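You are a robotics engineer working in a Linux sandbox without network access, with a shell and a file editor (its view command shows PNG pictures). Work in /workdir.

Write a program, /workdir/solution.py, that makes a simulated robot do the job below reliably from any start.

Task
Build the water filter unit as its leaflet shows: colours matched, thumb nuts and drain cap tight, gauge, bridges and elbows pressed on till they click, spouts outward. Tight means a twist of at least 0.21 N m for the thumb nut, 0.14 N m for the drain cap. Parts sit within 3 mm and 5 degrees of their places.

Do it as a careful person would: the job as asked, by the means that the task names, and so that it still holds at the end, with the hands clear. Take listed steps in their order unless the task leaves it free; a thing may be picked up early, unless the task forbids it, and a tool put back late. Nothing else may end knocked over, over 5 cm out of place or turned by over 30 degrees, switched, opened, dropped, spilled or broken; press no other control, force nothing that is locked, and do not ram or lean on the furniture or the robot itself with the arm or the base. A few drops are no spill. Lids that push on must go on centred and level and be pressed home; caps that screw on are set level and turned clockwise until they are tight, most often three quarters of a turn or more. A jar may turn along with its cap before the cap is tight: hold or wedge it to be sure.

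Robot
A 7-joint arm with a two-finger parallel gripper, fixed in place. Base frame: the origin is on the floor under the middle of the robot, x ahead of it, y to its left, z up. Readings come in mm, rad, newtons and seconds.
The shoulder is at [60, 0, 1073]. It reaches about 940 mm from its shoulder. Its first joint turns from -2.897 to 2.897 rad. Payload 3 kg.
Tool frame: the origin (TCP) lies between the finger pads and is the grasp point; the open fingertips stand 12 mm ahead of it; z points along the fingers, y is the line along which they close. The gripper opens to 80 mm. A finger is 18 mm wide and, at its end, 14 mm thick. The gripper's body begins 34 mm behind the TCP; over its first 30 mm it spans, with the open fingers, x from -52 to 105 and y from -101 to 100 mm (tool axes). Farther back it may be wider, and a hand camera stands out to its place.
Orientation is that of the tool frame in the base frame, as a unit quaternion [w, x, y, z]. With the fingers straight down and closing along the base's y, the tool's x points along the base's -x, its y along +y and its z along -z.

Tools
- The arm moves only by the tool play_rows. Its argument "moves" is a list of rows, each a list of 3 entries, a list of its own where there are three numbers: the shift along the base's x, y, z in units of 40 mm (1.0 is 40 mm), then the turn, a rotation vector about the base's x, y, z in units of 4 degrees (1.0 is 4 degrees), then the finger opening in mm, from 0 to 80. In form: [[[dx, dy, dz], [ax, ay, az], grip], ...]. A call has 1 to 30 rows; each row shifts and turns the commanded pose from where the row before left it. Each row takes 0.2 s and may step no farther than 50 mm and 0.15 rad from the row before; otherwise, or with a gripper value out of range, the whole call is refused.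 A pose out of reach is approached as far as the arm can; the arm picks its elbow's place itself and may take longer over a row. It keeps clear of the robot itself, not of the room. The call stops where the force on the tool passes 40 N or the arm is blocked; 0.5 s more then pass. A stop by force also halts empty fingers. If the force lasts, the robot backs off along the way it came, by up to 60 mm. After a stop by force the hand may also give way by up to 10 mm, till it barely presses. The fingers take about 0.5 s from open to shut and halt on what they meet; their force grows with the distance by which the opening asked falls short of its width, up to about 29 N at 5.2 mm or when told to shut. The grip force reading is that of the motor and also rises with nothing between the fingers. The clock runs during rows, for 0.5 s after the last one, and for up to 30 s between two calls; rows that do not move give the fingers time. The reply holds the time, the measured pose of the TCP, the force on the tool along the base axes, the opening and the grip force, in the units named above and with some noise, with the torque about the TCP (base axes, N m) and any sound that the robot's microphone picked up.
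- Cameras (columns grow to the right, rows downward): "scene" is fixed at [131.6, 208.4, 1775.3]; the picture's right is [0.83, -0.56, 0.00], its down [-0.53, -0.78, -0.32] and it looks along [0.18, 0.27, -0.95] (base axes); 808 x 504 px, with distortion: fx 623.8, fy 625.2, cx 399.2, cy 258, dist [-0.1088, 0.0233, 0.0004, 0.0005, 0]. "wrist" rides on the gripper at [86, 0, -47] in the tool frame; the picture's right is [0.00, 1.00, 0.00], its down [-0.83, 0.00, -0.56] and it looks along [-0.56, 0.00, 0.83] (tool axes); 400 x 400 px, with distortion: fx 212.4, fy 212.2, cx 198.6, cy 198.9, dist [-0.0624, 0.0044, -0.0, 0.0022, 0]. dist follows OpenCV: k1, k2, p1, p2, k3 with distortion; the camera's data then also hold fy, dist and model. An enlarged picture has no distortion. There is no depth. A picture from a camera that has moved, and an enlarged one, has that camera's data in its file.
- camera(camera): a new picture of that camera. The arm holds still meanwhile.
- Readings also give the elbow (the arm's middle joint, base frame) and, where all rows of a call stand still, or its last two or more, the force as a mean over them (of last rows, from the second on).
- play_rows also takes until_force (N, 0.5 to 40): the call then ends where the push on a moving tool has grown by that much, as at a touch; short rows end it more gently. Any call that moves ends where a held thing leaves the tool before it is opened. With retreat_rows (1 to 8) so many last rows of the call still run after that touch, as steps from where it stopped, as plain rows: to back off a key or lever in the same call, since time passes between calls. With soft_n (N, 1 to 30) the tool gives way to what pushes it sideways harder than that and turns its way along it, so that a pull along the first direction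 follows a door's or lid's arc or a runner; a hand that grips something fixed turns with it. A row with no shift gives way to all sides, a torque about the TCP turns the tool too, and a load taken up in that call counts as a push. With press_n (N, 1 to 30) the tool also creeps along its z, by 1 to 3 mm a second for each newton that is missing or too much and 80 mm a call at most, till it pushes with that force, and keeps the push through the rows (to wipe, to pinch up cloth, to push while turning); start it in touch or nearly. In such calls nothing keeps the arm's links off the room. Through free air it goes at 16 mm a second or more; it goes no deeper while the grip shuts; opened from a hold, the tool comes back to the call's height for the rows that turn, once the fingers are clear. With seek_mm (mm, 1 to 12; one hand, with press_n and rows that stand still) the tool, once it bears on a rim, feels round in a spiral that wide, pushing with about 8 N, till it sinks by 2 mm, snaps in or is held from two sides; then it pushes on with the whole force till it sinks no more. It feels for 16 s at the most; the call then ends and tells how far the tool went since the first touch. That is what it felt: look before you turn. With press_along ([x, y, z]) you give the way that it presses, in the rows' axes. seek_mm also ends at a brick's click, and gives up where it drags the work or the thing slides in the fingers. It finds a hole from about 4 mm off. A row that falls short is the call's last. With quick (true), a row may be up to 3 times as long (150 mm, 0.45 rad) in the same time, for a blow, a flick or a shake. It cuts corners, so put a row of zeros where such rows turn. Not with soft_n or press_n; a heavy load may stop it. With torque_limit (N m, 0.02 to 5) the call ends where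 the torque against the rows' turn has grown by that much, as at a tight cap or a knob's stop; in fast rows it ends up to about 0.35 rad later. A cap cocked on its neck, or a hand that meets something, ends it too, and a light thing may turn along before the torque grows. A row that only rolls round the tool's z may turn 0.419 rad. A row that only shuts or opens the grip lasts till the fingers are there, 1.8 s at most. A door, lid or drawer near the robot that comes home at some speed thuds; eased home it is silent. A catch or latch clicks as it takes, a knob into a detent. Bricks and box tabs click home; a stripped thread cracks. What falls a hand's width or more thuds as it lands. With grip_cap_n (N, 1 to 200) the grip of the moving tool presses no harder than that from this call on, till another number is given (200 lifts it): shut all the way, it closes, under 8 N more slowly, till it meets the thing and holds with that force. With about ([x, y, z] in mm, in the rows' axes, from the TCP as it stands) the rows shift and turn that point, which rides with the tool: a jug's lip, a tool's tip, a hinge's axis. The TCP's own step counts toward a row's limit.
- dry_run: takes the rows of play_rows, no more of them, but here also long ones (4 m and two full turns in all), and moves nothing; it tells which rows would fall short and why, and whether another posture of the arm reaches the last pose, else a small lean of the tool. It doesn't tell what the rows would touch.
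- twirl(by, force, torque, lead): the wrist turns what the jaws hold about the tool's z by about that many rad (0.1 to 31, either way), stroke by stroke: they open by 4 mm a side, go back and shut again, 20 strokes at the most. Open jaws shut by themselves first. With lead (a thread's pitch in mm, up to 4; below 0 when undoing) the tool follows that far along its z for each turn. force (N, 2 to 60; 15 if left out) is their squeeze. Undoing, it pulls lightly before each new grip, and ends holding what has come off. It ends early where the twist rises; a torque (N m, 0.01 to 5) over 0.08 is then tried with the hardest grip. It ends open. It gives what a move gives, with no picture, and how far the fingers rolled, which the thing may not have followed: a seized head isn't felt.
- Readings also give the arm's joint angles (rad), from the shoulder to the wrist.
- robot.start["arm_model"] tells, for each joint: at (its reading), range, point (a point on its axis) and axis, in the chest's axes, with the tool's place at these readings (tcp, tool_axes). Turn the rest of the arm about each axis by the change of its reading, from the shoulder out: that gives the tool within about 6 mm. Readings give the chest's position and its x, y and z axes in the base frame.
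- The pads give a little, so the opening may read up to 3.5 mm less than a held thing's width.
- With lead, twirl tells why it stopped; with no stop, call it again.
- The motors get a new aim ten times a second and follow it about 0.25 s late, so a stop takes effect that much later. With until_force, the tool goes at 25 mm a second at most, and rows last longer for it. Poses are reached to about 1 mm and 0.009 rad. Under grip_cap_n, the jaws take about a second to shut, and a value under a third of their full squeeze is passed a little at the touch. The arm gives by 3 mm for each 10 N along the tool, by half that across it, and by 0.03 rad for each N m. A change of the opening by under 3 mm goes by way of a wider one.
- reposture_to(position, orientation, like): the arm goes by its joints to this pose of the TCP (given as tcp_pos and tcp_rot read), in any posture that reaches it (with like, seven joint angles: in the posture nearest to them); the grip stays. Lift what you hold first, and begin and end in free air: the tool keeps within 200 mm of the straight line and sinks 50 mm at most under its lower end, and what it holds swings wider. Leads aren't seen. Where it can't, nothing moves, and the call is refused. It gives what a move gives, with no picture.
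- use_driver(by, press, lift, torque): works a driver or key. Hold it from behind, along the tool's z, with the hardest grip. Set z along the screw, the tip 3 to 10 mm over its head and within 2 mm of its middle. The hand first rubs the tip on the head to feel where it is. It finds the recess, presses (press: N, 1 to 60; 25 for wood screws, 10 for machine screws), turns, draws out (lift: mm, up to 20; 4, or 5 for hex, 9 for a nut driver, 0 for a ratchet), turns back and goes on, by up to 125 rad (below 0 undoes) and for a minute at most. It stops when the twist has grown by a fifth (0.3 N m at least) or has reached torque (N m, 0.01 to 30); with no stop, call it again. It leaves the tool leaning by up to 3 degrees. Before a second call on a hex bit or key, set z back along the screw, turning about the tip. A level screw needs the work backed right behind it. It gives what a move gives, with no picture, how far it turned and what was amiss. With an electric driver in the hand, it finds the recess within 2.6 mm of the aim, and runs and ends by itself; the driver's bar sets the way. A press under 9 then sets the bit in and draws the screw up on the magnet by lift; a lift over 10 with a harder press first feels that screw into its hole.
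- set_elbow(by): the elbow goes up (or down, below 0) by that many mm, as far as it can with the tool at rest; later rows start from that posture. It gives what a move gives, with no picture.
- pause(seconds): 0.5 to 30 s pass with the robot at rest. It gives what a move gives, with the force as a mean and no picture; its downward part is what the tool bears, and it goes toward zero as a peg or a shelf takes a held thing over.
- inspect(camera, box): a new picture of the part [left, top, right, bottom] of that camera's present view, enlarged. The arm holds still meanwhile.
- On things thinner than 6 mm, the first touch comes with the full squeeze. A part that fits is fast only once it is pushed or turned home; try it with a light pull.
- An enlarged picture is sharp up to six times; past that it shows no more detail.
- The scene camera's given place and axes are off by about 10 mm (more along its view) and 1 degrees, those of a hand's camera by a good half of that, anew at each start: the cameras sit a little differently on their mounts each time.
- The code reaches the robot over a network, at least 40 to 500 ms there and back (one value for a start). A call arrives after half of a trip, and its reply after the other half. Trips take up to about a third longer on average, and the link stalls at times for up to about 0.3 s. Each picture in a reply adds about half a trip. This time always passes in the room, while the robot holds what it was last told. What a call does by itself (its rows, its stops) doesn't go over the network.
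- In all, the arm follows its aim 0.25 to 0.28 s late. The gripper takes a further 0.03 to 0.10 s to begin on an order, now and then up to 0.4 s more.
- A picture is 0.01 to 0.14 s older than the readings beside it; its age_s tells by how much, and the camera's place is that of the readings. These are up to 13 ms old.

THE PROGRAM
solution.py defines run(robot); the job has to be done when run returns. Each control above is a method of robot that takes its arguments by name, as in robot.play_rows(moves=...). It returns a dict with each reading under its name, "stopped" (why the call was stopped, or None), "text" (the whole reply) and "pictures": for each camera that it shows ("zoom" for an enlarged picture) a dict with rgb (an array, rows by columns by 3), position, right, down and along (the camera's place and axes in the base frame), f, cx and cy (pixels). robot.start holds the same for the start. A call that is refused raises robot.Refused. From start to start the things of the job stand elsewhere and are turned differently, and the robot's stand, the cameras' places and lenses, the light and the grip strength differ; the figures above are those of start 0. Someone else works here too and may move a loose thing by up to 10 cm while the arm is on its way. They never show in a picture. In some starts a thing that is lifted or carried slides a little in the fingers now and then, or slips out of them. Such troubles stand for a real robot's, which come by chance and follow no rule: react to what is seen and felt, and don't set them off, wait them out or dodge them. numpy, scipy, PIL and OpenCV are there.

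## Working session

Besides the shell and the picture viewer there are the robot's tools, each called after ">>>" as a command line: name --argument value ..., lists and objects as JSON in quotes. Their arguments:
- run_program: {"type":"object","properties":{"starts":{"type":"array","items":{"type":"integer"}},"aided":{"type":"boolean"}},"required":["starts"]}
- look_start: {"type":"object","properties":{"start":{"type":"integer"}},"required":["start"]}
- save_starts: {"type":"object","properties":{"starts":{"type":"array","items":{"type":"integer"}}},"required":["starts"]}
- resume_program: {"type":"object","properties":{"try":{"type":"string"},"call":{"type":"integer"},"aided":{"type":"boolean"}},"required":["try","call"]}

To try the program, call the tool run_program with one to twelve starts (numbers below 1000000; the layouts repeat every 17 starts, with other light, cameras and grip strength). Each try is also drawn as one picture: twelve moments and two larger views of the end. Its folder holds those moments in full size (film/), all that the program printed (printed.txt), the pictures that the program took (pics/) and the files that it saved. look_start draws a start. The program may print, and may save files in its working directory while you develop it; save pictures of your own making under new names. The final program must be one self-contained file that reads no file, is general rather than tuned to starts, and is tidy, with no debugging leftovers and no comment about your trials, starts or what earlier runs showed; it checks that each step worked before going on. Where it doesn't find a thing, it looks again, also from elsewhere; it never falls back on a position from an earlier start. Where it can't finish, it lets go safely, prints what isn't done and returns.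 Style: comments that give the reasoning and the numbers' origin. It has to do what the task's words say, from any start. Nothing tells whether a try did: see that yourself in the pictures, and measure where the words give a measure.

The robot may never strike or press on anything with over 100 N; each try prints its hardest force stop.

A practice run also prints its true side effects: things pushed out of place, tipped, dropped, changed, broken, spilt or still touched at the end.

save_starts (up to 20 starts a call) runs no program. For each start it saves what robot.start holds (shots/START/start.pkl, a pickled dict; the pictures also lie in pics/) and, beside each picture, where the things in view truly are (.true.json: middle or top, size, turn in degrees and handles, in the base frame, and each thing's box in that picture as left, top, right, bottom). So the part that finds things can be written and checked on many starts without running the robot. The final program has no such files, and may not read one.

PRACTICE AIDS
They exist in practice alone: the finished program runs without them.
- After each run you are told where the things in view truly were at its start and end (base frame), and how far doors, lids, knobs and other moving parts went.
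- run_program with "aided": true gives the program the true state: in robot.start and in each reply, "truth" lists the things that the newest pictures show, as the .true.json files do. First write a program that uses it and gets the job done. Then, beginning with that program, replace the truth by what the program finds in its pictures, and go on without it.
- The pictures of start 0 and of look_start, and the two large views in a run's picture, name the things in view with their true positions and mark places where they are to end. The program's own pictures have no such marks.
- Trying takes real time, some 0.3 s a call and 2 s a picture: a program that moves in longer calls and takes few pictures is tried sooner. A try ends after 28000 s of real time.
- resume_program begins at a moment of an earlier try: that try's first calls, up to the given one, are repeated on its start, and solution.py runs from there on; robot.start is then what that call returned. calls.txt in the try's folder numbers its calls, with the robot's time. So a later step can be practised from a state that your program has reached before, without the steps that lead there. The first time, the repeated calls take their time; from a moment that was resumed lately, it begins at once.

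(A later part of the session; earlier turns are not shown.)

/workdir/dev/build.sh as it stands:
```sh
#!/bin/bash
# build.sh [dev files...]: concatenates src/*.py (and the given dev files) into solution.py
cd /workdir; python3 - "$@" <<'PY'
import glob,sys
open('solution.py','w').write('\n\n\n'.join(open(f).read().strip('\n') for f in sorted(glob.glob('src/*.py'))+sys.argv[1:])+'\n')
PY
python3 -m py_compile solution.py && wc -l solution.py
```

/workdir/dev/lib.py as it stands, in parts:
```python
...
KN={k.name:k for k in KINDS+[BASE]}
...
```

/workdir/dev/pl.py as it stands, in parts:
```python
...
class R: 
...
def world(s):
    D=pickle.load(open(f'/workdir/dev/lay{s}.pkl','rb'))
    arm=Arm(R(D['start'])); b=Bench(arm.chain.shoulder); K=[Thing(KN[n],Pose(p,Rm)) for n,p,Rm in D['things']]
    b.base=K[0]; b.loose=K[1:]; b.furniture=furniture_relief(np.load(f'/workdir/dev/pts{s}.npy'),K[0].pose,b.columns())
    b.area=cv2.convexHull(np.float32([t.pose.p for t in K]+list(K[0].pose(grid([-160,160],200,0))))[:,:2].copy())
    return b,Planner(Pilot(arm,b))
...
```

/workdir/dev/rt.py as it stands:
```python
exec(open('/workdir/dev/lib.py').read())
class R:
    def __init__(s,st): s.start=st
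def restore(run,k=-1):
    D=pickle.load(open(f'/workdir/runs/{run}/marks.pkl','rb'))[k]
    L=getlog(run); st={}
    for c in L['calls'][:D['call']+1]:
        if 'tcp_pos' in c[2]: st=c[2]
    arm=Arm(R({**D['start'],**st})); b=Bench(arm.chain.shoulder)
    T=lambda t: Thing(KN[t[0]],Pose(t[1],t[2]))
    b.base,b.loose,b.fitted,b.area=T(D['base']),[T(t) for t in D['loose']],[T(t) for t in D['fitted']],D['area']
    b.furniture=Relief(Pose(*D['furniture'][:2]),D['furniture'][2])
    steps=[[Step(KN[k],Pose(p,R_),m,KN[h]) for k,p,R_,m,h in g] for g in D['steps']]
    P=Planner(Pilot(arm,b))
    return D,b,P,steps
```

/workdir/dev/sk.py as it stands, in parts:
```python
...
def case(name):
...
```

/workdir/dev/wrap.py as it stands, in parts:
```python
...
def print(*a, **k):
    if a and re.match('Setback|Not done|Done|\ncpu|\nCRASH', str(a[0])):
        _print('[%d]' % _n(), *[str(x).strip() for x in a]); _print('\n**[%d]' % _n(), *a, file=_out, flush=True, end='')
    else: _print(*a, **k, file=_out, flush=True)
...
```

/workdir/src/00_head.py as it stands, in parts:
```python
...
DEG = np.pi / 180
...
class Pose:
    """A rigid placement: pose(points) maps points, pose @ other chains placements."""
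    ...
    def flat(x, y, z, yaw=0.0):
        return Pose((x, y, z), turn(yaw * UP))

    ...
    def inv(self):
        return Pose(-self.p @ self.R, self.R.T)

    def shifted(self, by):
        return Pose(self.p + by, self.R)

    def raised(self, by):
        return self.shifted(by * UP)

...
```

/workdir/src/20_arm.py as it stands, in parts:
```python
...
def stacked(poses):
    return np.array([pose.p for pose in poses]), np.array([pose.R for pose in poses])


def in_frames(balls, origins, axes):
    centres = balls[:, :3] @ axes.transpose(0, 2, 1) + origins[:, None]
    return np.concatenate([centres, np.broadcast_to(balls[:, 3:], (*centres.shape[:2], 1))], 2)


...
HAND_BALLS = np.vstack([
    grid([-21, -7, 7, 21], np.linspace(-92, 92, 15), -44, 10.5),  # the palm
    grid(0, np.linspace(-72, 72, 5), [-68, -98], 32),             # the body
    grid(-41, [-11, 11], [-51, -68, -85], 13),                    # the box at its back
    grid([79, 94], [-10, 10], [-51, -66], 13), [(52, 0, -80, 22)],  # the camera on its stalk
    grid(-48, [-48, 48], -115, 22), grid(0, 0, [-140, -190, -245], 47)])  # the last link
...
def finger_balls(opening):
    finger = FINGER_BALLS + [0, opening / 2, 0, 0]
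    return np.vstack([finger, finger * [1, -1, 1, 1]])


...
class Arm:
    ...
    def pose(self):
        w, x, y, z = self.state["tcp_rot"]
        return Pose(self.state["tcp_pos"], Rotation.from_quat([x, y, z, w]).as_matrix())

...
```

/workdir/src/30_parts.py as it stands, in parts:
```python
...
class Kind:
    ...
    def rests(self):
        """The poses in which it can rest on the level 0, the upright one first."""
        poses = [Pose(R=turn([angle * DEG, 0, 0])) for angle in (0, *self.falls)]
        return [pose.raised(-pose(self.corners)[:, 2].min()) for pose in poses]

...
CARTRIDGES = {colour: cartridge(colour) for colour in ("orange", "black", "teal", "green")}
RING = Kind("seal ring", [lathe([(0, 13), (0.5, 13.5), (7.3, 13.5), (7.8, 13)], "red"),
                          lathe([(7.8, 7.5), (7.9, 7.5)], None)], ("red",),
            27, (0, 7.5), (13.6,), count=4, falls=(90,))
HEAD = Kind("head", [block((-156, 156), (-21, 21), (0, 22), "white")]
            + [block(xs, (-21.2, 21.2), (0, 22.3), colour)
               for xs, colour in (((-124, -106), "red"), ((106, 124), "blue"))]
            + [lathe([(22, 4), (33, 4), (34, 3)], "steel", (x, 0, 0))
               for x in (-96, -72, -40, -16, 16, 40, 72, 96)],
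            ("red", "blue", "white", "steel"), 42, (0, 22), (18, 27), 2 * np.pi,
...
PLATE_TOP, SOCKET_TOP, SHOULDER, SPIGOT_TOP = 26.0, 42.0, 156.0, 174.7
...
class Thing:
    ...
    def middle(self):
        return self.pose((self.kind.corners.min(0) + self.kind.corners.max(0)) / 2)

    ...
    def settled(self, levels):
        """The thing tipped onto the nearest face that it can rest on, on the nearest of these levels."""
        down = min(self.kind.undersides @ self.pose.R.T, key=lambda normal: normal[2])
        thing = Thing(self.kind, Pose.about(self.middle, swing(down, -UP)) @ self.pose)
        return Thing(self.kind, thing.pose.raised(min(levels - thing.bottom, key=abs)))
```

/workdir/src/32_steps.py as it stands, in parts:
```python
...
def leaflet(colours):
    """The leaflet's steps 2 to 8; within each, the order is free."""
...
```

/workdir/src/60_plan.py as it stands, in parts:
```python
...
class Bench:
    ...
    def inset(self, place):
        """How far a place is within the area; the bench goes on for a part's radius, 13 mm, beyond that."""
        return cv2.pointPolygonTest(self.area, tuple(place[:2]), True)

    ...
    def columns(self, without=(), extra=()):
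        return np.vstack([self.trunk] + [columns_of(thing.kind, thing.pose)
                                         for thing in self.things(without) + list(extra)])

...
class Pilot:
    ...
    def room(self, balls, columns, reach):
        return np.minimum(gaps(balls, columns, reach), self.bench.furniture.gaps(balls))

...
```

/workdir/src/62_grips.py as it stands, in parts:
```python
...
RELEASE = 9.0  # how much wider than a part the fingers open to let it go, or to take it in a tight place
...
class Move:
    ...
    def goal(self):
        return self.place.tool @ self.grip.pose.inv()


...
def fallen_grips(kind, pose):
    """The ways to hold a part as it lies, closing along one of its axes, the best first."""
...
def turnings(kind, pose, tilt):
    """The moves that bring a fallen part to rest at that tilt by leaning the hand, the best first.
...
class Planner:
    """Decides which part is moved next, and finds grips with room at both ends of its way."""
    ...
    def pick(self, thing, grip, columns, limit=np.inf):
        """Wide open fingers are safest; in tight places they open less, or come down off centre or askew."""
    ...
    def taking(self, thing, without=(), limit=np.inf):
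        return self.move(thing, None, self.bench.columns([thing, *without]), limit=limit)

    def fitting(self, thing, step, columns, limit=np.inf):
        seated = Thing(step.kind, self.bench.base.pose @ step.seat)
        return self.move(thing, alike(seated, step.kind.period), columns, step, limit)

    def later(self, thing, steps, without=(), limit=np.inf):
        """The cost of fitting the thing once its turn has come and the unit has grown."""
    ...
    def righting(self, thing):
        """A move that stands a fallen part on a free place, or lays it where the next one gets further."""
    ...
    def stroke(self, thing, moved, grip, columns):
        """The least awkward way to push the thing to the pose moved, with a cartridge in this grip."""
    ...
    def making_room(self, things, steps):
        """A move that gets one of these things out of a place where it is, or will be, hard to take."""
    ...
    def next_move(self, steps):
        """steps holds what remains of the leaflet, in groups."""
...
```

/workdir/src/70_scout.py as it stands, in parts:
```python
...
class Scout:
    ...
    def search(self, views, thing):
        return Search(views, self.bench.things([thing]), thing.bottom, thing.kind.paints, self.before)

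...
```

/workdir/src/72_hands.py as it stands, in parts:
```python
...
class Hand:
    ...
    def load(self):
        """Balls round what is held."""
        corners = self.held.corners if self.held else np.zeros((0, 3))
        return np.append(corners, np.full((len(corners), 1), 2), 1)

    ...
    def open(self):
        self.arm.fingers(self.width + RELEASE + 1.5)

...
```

```bash
cd /workdir; cut -c1-330 runs/032_start18/dev.txt; cat dev/pl_out.txt
```

```text
mark 1005 0.008

  #38 exam head(-73,-132,21) t90 -> (-73,-120,21) t90 m0.84 sc0.46 new0.46 YES TRUE(0.5,0.2,0.2) t90
  #48 exam bridge(-0,-164,15) t0 -> (0,-164,15) t0 m1.32 sc0.95 new0.95 YES TRUE(-111.7,74.5,0.4) t0
#48 survey 8 ['head'] -> []
**[48] Setback: no way to go on base(-0.1,0.1)0.92
#56 bridge(-132,-194)>(-285,150) c0.3 L10 s0.0 pin(1.3,-0.3)0.86 hold(-0.3,-0.7,-0.1)0.88
#83 bridge(0,-164)>(-300,75) c1.6 L10 s0.4 pin(0.2,-0.2)0.89 hold(0.3,0.0,-1.4)0.90
#111 TOPPLE c0.2 pin(-0.2,0.3)0.63
  #143 exam head(-72,-136,21) t90 -> (-73,-127,21) t90 m0.83 sc0.45 new0.45 YES TRUE(0.0,0.3,0.2) t90
#143 survey 3 ['head'] -> []
#143 red elbow(94,-174)>(-300,0) c0.4 L20 s0.0 pin(2.4,3.3,-1.0)0.34
**[148] Setback: the head has been moved base(-0.2,0.2)0.92
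  #176 exam head(-66,-134,21) t90 -> (-73,-127,21) t90 m0.81 sc0.44 new0.44 YES TRUE(0.0,0.3,0.2) t90
#176 survey 3 ['head'] -> []
#185 red elbow(95,-174)>(-300,0) c0.4 L10 s0.0 pin(1.0,-0.5,-0.7)0.91 hold(-0.1,-0.0,-0.3,0.1)0.91
#211 TOPPLE c0.2 pin(-0.2,0.1)0.67
  #241 exam head(-72,-165,17) t0 -> (-72,-165,17) t0 m1.21 sc0.67 new0.67 YES TRUE(-0.5,0.4,0.4) t0
#241 survey 3 ['head'] -> []
#241 head(-72,-165) c0.6 L0 s0.0 pin(-0.1,-0.0)0.85 hold(-0.6,0.5,-0.4)0.57 end(0.1,0.5,2.7) ver(-0.0,-0.0,-0.3)0.73 base(0.0,-0.1)0.92
#281 thumb nut(-284,-90) c0.0 L0 s0.0 pin(-0.8,-0.4)0.88 !![297 play_r] heard: thud !![298 repost] stopped: the held thing left the tool; the commanded pose is now the measured one the held thing left the tool; the commanded pose is now the measured one
**[298] Setback: stopped on the way base(0.2,-0.2)0.92
  #325 exam thumb nut(-276,-52,7) t180 -> (-276,-51,7) t180 m1.30 sc0.96 new0.96 YES TRUE(0.1,0.2,-0.1) t180
#325 survey 3 ['thumb nut'] -> []
#325 thumb nut FALLEN(-276,-51)>(38,-178) c3.0 L20 s-0.4 pin(0.9,0.1)0.89 hold-skip
  #373 exam thumb nut(23,-175,7) t0 -> (23,-175,7) t0 m1.29 sc0.96 new0.96 YES TRUE(0.4,-0.1,0.9) t0
#373 survey 3 ['thumb nut'] -> []
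#373 thumb nut(136,-120) c0.1 L0 s0.0 pin(0.2,-0.0)0.90 hold(-0.2,0.1,0.3)0.88 aim(-0.3,-0.3)0.65 T(3,23,27,25,37,23,23,18,9,16,16,13,3,10,-6,9,28,28,26,15,18,12,13,16,10)False T(5,27,31)True end(-0.1,0.0,0.9) base(-0.3,0.6)0.92
#489 thumb nut(24,-176) c0.4 L0 s0.0 pin(-0.1,-0.0)0.90 hold(-0.3,0.2,0.6)0.90 aim(0.6,-0.6)0.65 T(-1,16,21,28,25,29,35,21,21,20,16,6,9,7,3,-4,13,30)True end(-0.2,0.4,0.8) base(0.5,0.3,-0.3)0.92
#593 bridge(-286,149) c0.0 L0 s0.0 pin(0.1,-0.1)0.87 hold(-0.4,-0.0,0.1)0.88 aim(-0.2,0.6)0.72 end(-0.2,0.1,-0.2)
#621 bridge(-301,73) c0.0 L0 s0.0 pin(-0.3,-0.0)0.85 hold(0.1,-0.4,0.3)0.51 aim(-0.1,0.7)0.63 end(-0.1,0.1,-0.7)
#652 bridge(-271,-171) c0.0 L10 s0.0 pin(-0.2,-1.4)0.81 hold(-0.2,0.3,-0.1)0.88 aim(-0.0,0.5)0.84 end(-0.4,0.2,-0.3) base(0.2,0.0)0.92
#691 blue elbow(197,-105) c0.0 L0 s0.0 pin(0.7,-1.2)0.83 hold(-0.1,-0.4,-0.9,-0.6)0.67 aim(0.5,-0.0)0.51 end(-0.7,0.6,-0.1) align(-0.7,0.2)0.53
#723 red elbow(-301,-2) c0.1 L0 s0.0 pin(-0.4,-0.1,0.4)0.90 !![741 repost] heard: thud stopped: the held thing left the tool; the commanded pose is now the measured one the held thing left the tool; the commanded pose is now the measured one
**[741] Setback: stopped on the way base(-0.5,0.1)0.92
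  #769 exam red elbow(-177,-11,15) t180 -> (-178,-11,15) t180 m1.29 sc0.97 new0.97 YES TRUE(65.9,-102.5,25.4) t0
#769 survey 3 ['red elbow'] -> []
#797 survey 8 [] -> []
**[797] Setback: no way to go on base(0.1,-0.1)0.92
#829 survey 8 [] -> []
**[829] Setback: no way to go on base(0.1,0.1)0.92
#863 survey 8 [] -> []
**[863] Setback: no way to go on
**[865] Not done: red elbow
**[865] 
cpu 210 s, rss 335, calls 866, pictures 171
0; 37s; brid(20,142)>(180,-104) 0.0+0.0 L10; brid(-74,144)>(-164,-194) 0.3+0.3 L10; nut(92,122)>(-254,60) 0.0+0.0 L20; ring(-222,117)>(59,165) 0.5+0.0 s-0.8; head(-34,-116) 1.0+0.0
1; 16s; nut(178,158)>(135,-120) 0.1+0.1 L20; nut(228,234)>(-285,-90) 0.2+0.1 L20; head(-73,-112) 1.4+0.0
2; 55s; nut(197,-2)>(-150,-105) 1.1+0.3 SW; cart(66,121)>(-74,-195) 0.0+0.0; nut(214,144)>(-255,-165) 0.9+0.0 L20 s-1.2; cart(252,82)>(-270,-89) 0.0+0.0; cart(-74,-195)>(-74,-195) 0.0+0.0 L20; RAKE gauge(227,234)>(227,159) c1.6 L35 slant15; cap(5,101) 0.5+0.5 s0.4
3; 19s; nut(268,99)>(-60,-195) 0.3+0.2 L20
4; 85s; brid(-86,130)>(-270,-30) 0.2+0.2 L20; cart(229,89)>(-255,-120) 0.0+0.0; nut(293,136)>(-285,45) 1.0+0.2 L20 SW; cart(77,138)>(-330,-75) 0.0+0.0; elbo(163,142)>(-240,105) 1.0+0.0 L20 s-0.4
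5; 41s; brid(-16,140)>(-105,-179) 0.9+0.0 L10; nut(61,131)>(194,-194) 0.3+0.0 L10; cart(266,41)>(-285,90) 0.0+0.1 L20; cart(261,103)>(254,-75) 0.2+0.0 L30; cart(-245,188)>(-245,188) 0.0+0.0 L10; RAKE thumb nut(159,100)>(89,125) c1.4 L10 slant0; nut(89,125)>(119,-179) 0.4+0.0 L10; head(-29,-106) 0.8+0.0 SW
6; 28s; cart(198,118)>(-135,-210) 0.0+0.0; elbo(187,47)>(240,180) 0.8+0.2 L20 s0.8
7; 90s; nut(99,113)>(-285,-15) 0.7+0.0 s-0.8; elbo(202,12)>(-195,-90) 0.6+0.0 L10 s0.4; cart(278,117)>(-270,45) 0.0+0.0; nut(178,126)>(255,30) 0.8+0.0 L10; elbo(201,76)>(270,90) 0.2+0.2 L20; cart(-29,119)>(225,120) 0.0+0.0; cart(-242,152)>(-315,-105) 0.0+0.0; cart(-270,45)>(90,135) 0.0+0.0; cart(225,120)>(225,120) 0.0+0.0; RAKE seal ring(-136,125)>(-209,145) c0.3 L0 slant0
8; 111s; cart(186,165)>(269,-90) 0.1+0.0 L20; cart(240,59)>(45,-194) 0.0+0.0; nut(148,96)>(-89,-194) 1.1+0.0 L10 s-1.2; cart(269,-90)>(-284,-14) 0.0+0.0; elbo(212,-8)>(269,-90) 0.3+0.0; cart(-237,-139)>(-237,-139) 0.0+0.0 L20; RAKE drain cap(255,162)>(150,163) c1.4 L35 slant15; cap(150,163)>(225,-45) 0.6+0.2 L20 s-0.8
9; 77s; cart(242,-17)>(60,-209) 0.0+0.0; cart(36,136)>(-254,-134) 0.1+0.0; nut(102,95)>(-59,-179) 0.6+0.1 s-0.4; cart(60,-209)>(60,-209) 0.0+0.0 L30; RAKE thumb nut(211,150)>(139,169) c1.1 L30 slant0; nut(139,169)>(239,-29) 0.5+0.3 L30 s-0.4
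10; 111s; cart(219,252)>(-120,-195) 0.8+0.0 L40 s-0.8; cart(45,127)>(-254,105) 0.0+0.0; elbo(102,98)>(-300,-30) 0.6+0.0 L10; cart(-254,105)>(-210,150) 0.0+0.0; cart(-200,45)>(-90,150) 0.0+0.0 L20; brid(-310,54)>(-300,30) 0.0+0.3; cap(194,180)>(-284,75) 1.5+0.1 L10 s-1.2 SW; head(-39,-107) 1.2+0.0; nut(215,7) 1.3+0.0 s0.4 SW
11; 19s; cap(-96,162)>(-135,-180) 0.3+0.0 L30 s0.4; cart(131,108)>(45,-195) 0.0+0.0; brid(49,121)>(210,-90) 0.3+0.1
12; 41s; cap(96,132)>(-285,-14) 1.0+0.0 L10; nut(-60,126)>(0,-210) 0.9+0.0 L20 s0.8; elbo(28,120)>(134,-180) 0.1+0.0; cart(-200,108)>(-254,-89) 0.0+0.0; brid(-298,102)>(-254,120) 0.0+0.0; cap(-285,-14)>(225,-179) 0.3+0.1 L10; ring(-108,101)>(-134,-194) 1.0+0.1 L20; head(-15,-109) 1.0+0.0
13; 17s; cap(228,92)>(-195,-165) 0.8+0.0 L20; ring(-32,104)>(-30,-210) 0.2+0.0 L10 s0.4
14; 24s; cap(6,117)>(195,-120) 0.6+0.0 L10; nut(137,108)>(-255,15) 0.7+0.0 L20; elbo(229,-16)>(30,-180) 0.0+0.3 L20
15; 30s; nut(248,43)>(254,-75) 0.1+0.0 L30; cart(160,125)>(-194,-89) 0.1+0.0 L10; nut(215,-17)>(-285,-45) 0.0+0.0; elbo(245,96)>(194,-59) 0.6+0.4 L30 s0.4
16; 26s; cart(79,108)>(-45,-195) 0.1+0.0; cap(37,-184)>(269,-90) 0.2+0.0 L10; cart(-209,95)>(-209,95) 0.0+0.0; RAKE seal ring(-56,102)>(15,82) c0.8 L0 slant0; ring(15,82)>(-239,-75) 0.4+0.0 L10 s0.4; ring(-263,186) 0.8+0.0 L20 SW
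```

View /workdir/runs/032_start18/film.png

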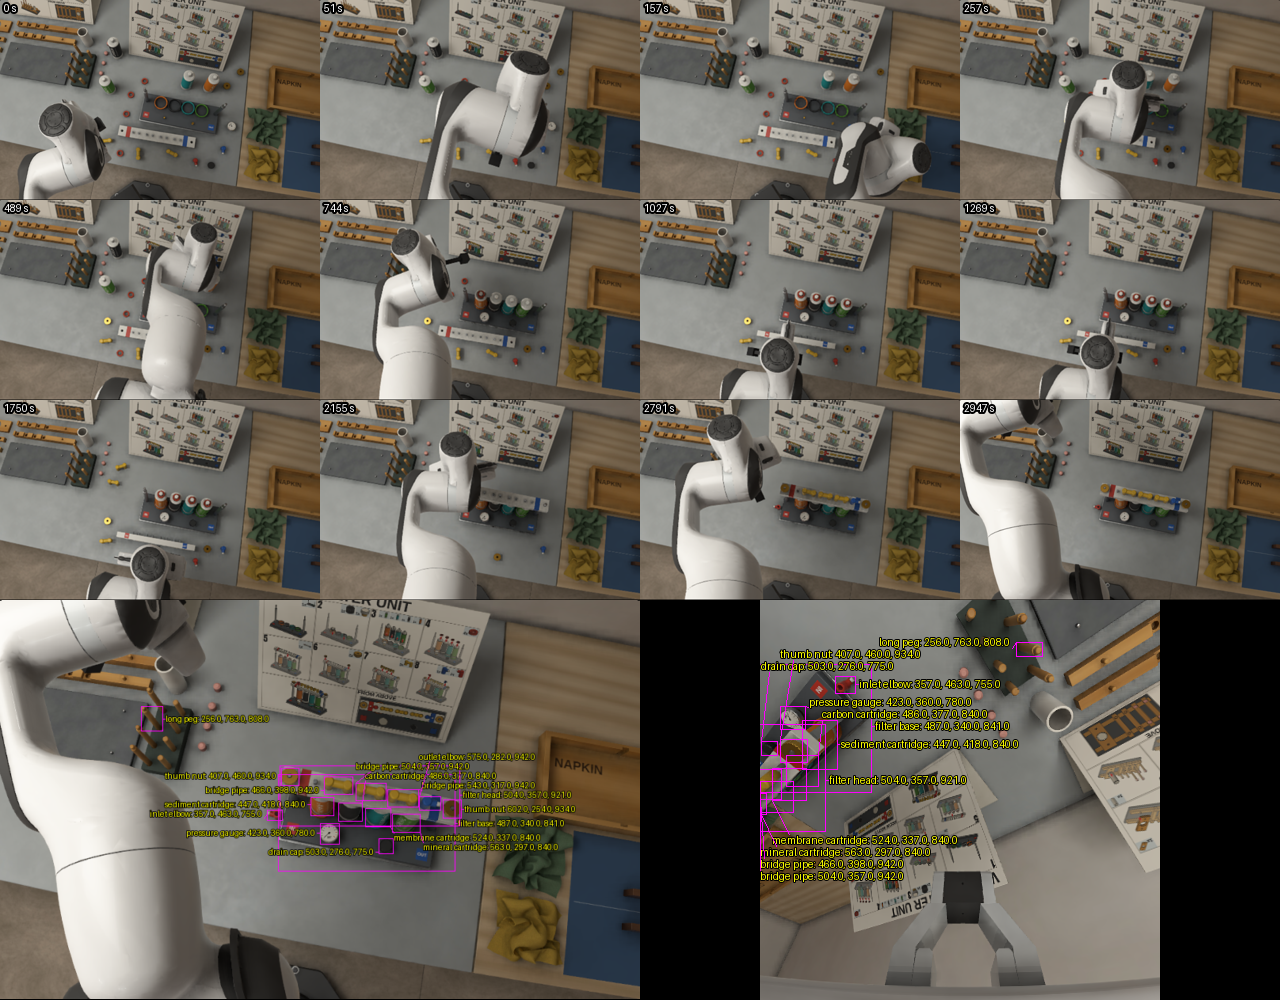

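```bash
cd /workdir; export OMP_NUM_THREADS=1; cat > dev/q9.py <<'EOF'
exec(open("/workdir/dev/sk.py").read().split("\nif __name__")[0])
for name in sys.argv[1:]:
    b,P,steps=case(name); Bi=b.base.pose.inv(); print(name,'shoulder',Bi(P.pilot.chain.shoulder))
    for t in b.loose:
        if t.stands: continue
        print(t.kind.name,Bi(t.middle),(Bi@t.pose).R[:,0],(Bi@t.pose).R[:,2],'taking',P.taking(t).cost,'righting',P.righting(t).cost)
        cols=b.columns([t]); G=fallen_grips(t.kind,t.pose); rows=[]
        for g in G:
            tool=t.pose@g.pose; p,R=stacked([tool]); op=g.width+RELEASE
            f,h=in_frames(finger_balls(op),p,R),in_frames(HAND_BALLS,p,R)
            rows.append((min(P.pilot.room(f,cols,9)[0]-1.5,P.pilot.room(h,cols,30)[0]-5),P.pilot.room(f,cols,9)[0],P.pilot.room(h,cols,30)[0],P.pick(t,g,cols).cost,(Bi@tool).R[:,2],(Bi@tool).R[:,0],g.width))
        print(len(G))
        for r in sorted(rows,key=lambda r:-r[0])[:10]: print('  ',*[np.round(x,2) for x in r])
        print('turnings',[len(turnings(t.kind,t.pose,a)) for a in (0,np.pi/2,np.pi)])
EOF
python3 dev/q9.py 032_start18 stuck12_0 stuck15_0
```

```text
032_start18 shoulder [ -45.88 -544.27  333.36]
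red elbow [-178.04  -10.61   15.  ] [-0.99  0.12  0.  ] [-0.  0. -1.] taking inf righting inf
160
   -9.12 -4.38 -4.12 inf [ 0.5  -0.06 -0.87] [ 0.86 -0.11  0.5 ] 17.0
   -9.12 -4.38 -4.12 inf [ 0.5  -0.06 -0.87] [ 0.86 -0.11  0.5 ] 17.0
   -9.42 -1.9 -4.42 inf [ 0.5  -0.06 -0.87] [ 0.86 -0.11  0.5 ] 17.0
   -9.42 -1.9 -4.42 inf [ 0.5  -0.06 -0.87] [ 0.86 -0.11  0.5 ] 17.0
   -10.47 -1.9 -5.47 inf [ 0.5  -0.06 -0.87] [-0.86  0.11 -0.5 ] 17.0
   -10.47 -1.9 -5.47 inf [ 0.5  -0.06 -0.87] [-0.86  0.11 -0.5 ] 17.0
   -11.02 -5.3 -6.02 inf [ 0.7  -0.09 -0.71] [ 0.7  -0.09  0.71] 17.0
   -11.02 -5.3 -6.02 inf [ 0.7  -0.09 -0.71] [ 0.7  -0.09  0.71] 17.0
   -11.23 -5.06 -6.23 inf [ 0.64 -0.08 -0.77] [ 0.76 -0.09  0.64] 17.0
   -11.23 -5.06 -6.23 inf [ 0.64 -0.08 -0.77] [ 0.76 -0.09  0.64] 17.0
turnings [0, 294, 1795]Traceback (most recent call last):
  File "/workdir/dev/q9.py", line 3, in <module>
    b,P,steps=case(name); Bi=b.base.pose.inv(); print(name,'shoulder',Bi(P.pilot.chain.shoulder))
              ~~~~^^^^^^
  File "<string>", line 6, in case
  File "<string>", line 7, in world
TypeError: 'numpy.ndarray' object is not callable
```

```bash
cd /workdir; ls runs | wc -l; ls runs | tr '\n' ' '; echo; cat > dev/q10.py <<'EOF'
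import re,glob
for f in sorted(glob.glob('/workdir/runs/*/dev.txt')):
    s=open(f).read()
    if 'DROPPING' in s: continue
    L=s.split('\n'); n=0; out=[]
    for i,l in enumerate(L):
        if 'left the tool' in l:
            m=re.match(r'#\d+ ([a-z ]+?)( FALLEN)?\((-?\d+),(-?\d+)\)(>\([-\d,]+\))?',l)
            if not m: continue
            ex=next((x for x in L[i+1:i+14] if 'exam '+m[1] in x and 'YES' in x),'')
            e=re.search(r'-> (\([-\d,]+\) t\d+)',ex)
            out.append('%s(%s,%s)%s => %s'%(m[1],m[3],m[4],m[5] or '',e and e[1]))
    print(f.split('/')[3],'Done' if 'Done:' in s else 'NOT',*out,sep=' | ')
EOF
python3 dev/q10.py
```

```text
82
002_start0 003_start0 004_start0 005_start0 006_start0 007_start0 008_start0 009_start0 010_start0 011_start0 012_start0 013_start0 014_start0 015_start0 016_start2 016_start8 017_start0 017_start1 017_start2 017_start3 017_start4 017_start5 018_start10 018_start11 018_start12 018_start13 018_start14 018_start15 018_start16 018_start6 018_start7 018_start8 018_start9 019_start3 020_start3 021_start3 022_start3 023_start1 023_start13 023_start14 023_start3 024_start0 024_start2 024_start4 024_start5 024_start6 024_start7 024_start8 024_start9 025_start9 026_start2 026_start6 026_start7 026_start8 027_start8 028_start5 028_start8 029_start10 029_start11 029_start12 029_start16 029_start19 029_start22 029_start24 029_start26 029_start6 030_start1 030_start11 030_start13 030_start14 030_start3 030_start6 031_start10 031_start11 031_start15 031_start17 031_start18 031_start20 031_start22 031_start24 031_start26 032_start18 
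023_start1 | NOT
023_start13 | NOT
023_start14 | NOT
023_start3 | NOT
024_start0 | NOT
024_start2 | NOT | thumb nut(215,144)>(255,-0) => None
024_start4 | NOT
024_start5 | NOT
024_start6 | NOT | teal cartridge(198,119)>(-135,-210) => None | green cartridge(-264,117) => None
024_start7 | NOT
024_start8 | NOT
024_start9 | NOT
025_start9 | Done
026_start2 | NOT
026_start6 | NOT | blue elbow(187,48)>(-135,-210) => None
026_start7 | NOT
026_start8 | NOT
027_start8 | NOT
028_start5 | NOT
028_start8 | Done
029_start10 | NOT | orange cartridge(-284,-14)>(-210,150) => None | gauge(232,-80) => None | seal ring(-307,-88) => None
029_start11 | NOT | bridge(49,122)>(210,-90) => None | bridge(-62,135)>(-58,165) => None | bridge(-107,136)>(-103,165) => None
029_start12 | NOT
029_start16 | Done
029_start19 | Done
029_start22 | NOT | teal cartridge(265,40)>(-285,90) => None | drain cap(257,-187) => None
029_start24 | NOT | seal ring(51,-196) => None | head(79,-137) => None
029_start26 | NOT | head(8,-109) => None
029_start6 | Done | seal ring(-58,133) => None
031_start10 | NOT
031_start11 | Done | drain cap(-96,164)>(-135,-180) => (-147,-193,11) t0 | orange cartridge(131,109)>(45,-195) => (130,113,74) t0 | drain cap(193,-167)>(193,-167) => (168,-162,9) t180 | blue elbow(226,-29) => (335,-27,14) t139
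031_start15 | Done
031_start17 | Done | teal cartridge(231,53) => (193,-43,22) t90
031_start18 | NOT | seal ring(-216,39) => (-219,37,4) t0 | head(-74,-113) => None
031_start20 | Done | thumb nut(-60,-195) => (-60,-196,8) t0
031_start22 | NOT | thumb nut(60,132)>(195,-195) => (57,132,8) t0 | teal cartridge(266,41)>(-285,90) => (267,40,74) t0 | green cartridge(-246,188)>(-246,188) => (-325,231,22) t90
031_start24 | Done | black cartridge(-30,118)>(225,120) => (330,108,22) t90
031_start26 | Done
032_start18 | NOT | thumb nut(-284,-90) => (-276,-51,7) t180 | red elbow(-301,-2) => (-178,-11,15) t180
```

```bash
cd /workdir; export OMP_NUM_THREADS=1; cat > dev/bm0.py <<'EOF'
# collects the planner's states on the layouts, with made-up drops along each move's way
exec(open('/workdir/dev/pl.py').read().split("if __name__")[0])
T=lambda t:(t.kind.name,t.pose.p,t.pose.R)
for s in map(int,sys.argv[1:]):
    b,P=world(s); steps=leaflet(list(CARTRIDGES)); Bi=b.base.pose.inv(); rng=np.random.default_rng(s); cases=[]
    for n in range(45):
        if not steps: break
        m=P.next_move(steps)
        if not m: break
        th=m.thing; b.loose.remove(th); kind=th.kind
        for _ in range(300):
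            rest=kind.rests[rng.choice(len(kind.rests),p=(w:=np.array([.25*(kind.waist[1]<50)]+[1 if abs(f)==90 and kind.period or kind.waist[1]>50 else .3 if kind is not RING and abs(f)==90 else .05 if kind is RING else 1 for f in kind.falls]))/w.sum())]
            way=(m.goal.p-th.pose.p)*[1,1,0]; d=np.linalg.norm(way)+1e-6
            at=th.pose.p+way/d*min(rng.exponential(80),d*.9)+[*rng.normal(0,28,2),0]
            new=Thing(kind,Pose.flat(0,0,0,th.pose.yaw+rng.normal(0,.1) if kind is HEAD else rng.uniform(0,6.28))@rest); new.pose=new.pose.shifted(at-new.middle*[1,1,0])
            if np.all(np.abs(Bi(new.middle)[:2])<[155,55]): new.pose=new.pose.raised(PLATE_TOP)
            pts=np.vstack([new.corners,(new.corners+new.middle)/2,new.middle])+[0,0,1.5]
            if P.pilot.room(np.insert(pts,3,0,1)[None],b.columns(),9)[0]>1 and b.inset(new.middle)>-25:
                cases.append(dict(s=s,n=n,loose=[T(t) for t in b.loose+[new]],fitted=[T(t) for t in b.fitted])); break
        if m.stroke: m.stroke.thing.pose=m.stroke.moved
        if m.step:
            steps[0].remove(m.step); b.fitted.append(Thing(th.kind,b.base.pose@m.step.seat)); steps=[g for g in steps if g]
        else: b.loose.append(Thing(th.kind,m.goal))
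    pickle.dump(cases,open(f'/workdir/dev/bm{s}.pkl','wb')); print(s,len(cases),flush=True)
EOF
(python3 dev/bm0.py 0 2 4 6 8 11 13 15 16 > dev/a.txt 2>&1 &  python3 dev/bm0.py 1 3 5 7 9 10 12 14 > dev/b.txt 2>&1; wait); cat dev/a.txt dev/b.txt
```

```text
0 22
2 23
4 23
6 20
8 25
11 21
13 20
15 22
16 22
1 20
3 19
5 24
7 27
9 23
10 25
12 25
14 21
```

```bash
cd /workdir; export OMP_NUM_THREADS=1; cat > dev/bm.py <<'EOF'
# plays the made-up drops: bm.py layouts... or bm.py s:n ...
exec(open('/workdir/dev/pl.py').read().split("if __name__")[0])
W={}
def setup(c):
    s=c['s']
    if s not in W: W[s]=world(s)
    b,P=W[s]; P=Planner(P.pilot); T=lambda t:Thing(KN[t[0]],Pose(t[1],t[2])); b.loose,b.fitted=[T(t) for t in c['loose']],[T(t) for t in c['fitted']]
    steps=[]
    for g in leaflet(list(CARTRIDGES)):
        g=[s for s in g if not any(t.kind is s.kind and np.linalg.norm(t.pose.p-b.base.pose(s.seat.p))<5 for t in b.fitted)]
        if g: steps.append(g)
    return b,P,steps
def play(c):
    b,P,steps=setup(c); Bi=b.base.pose.inv(); thing=b.loose[-1]; t0=time.time(); out=[]; ok=False
    tag='%d:%d %s(%d,%d,%d)t%.0f f%d'%(c['s'],c['n'],thing.kind.name.split()[-1][:4],*Bi(thing.middle),thing.pose.tilt/DEG,len(b.fitted))
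    for _ in range(9):
        m=P.making_room([thing],steps) if not thing.stands or P.later(thing,steps)>3 else None
        if not m:
            due=[s for s in steps[0] if s.kind is thing.kind]
            ok=thing.stands and bool(P.later(thing,steps)<np.inf or due and P.fitting(thing,due[0],b.columns([thing]))); break
        th=m.thing
        if m.stroke:
            m.stroke.thing.pose=m.stroke.moved; out.append('%s%.1f'%('R' if m.grip else 'N',m.stroke.cost))
            if not m.grip: continue
        b.loose.remove(th); new=Thing(th.kind,m.goal)
        if not th.stands: new=new.settled(np.array([b.level])) if new.pose.tilt>60*DEG else Thing(th.kind,Pose.flat(*new.middle[:2],b.level,new.pose.yaw))
        b.loose.append(new); out.append('%s%.1f'%('t' if th is thing else 'a',m.cost))
        if th is thing: thing=new
    print('OK   ' if ok else 'STUCK',tag,'%.0fs'%(time.time()-t0),*out,flush=True)
def cases(args):
    for a in args:
        s,_,n=a.partition(':')
        yield from (c for c in pickle.load(open(f'/workdir/dev/bm{s}.pkl','rb')) if not n or c['n']==int(n))
if __name__=='__main__':
    for c in cases(sys.argv[1:]): play(c)
EOF
(nohup python3 dev/bm.py 0 2 4 6 8 11 13 15 16 > dev/a.txt 2>&1 &); (nohup python3 dev/bm.py 1 3 5 7 9 10 12 14 > dev/b.txt 2>&1 &); sleep 420; cat dev/a.txt dev/b.txt | wc -l; grep -h STUCK dev/a.txt dev/b.txt; tail -3 dev/a.txt dev/b.txt
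```

```text
120
STUCK 0:0 brid(74,89,15)t180 f0 3s
STUCK 0:1 brid(-56,99,15)t180 f0 3s
STUCK 2:5 gaug(204,166,14)t180 f0 25s t4.8
STUCK 2:6 cap(3,77,9)t180 f1 12s t7.1
STUCK 4:1 cart(157,76,22)t90 f0 17s a0.3
STUCK 1:8 ring(-106,-14,29)t0 f6 2s
STUCK 1:9 ring(-135,-10,29)t0 f7 2s
STUCK 3:6 cart(-37,130,22)t90 f5 4s
STUCK 3:9 ring(-131,5,29)t0 f8 2s
STUCK 3:17 elbo(83,82,8)t90 f16 3s
STUCK 3:18 elbo(-105,-27,41)t180 f17 2s
STUCK 5:16 head(-56,-115,21)t90 f10 0s N0.0
STUCK 7:0 nut(135,130,7)t180 f0 61s a2.5tail: option used in invalid context -- 3
```

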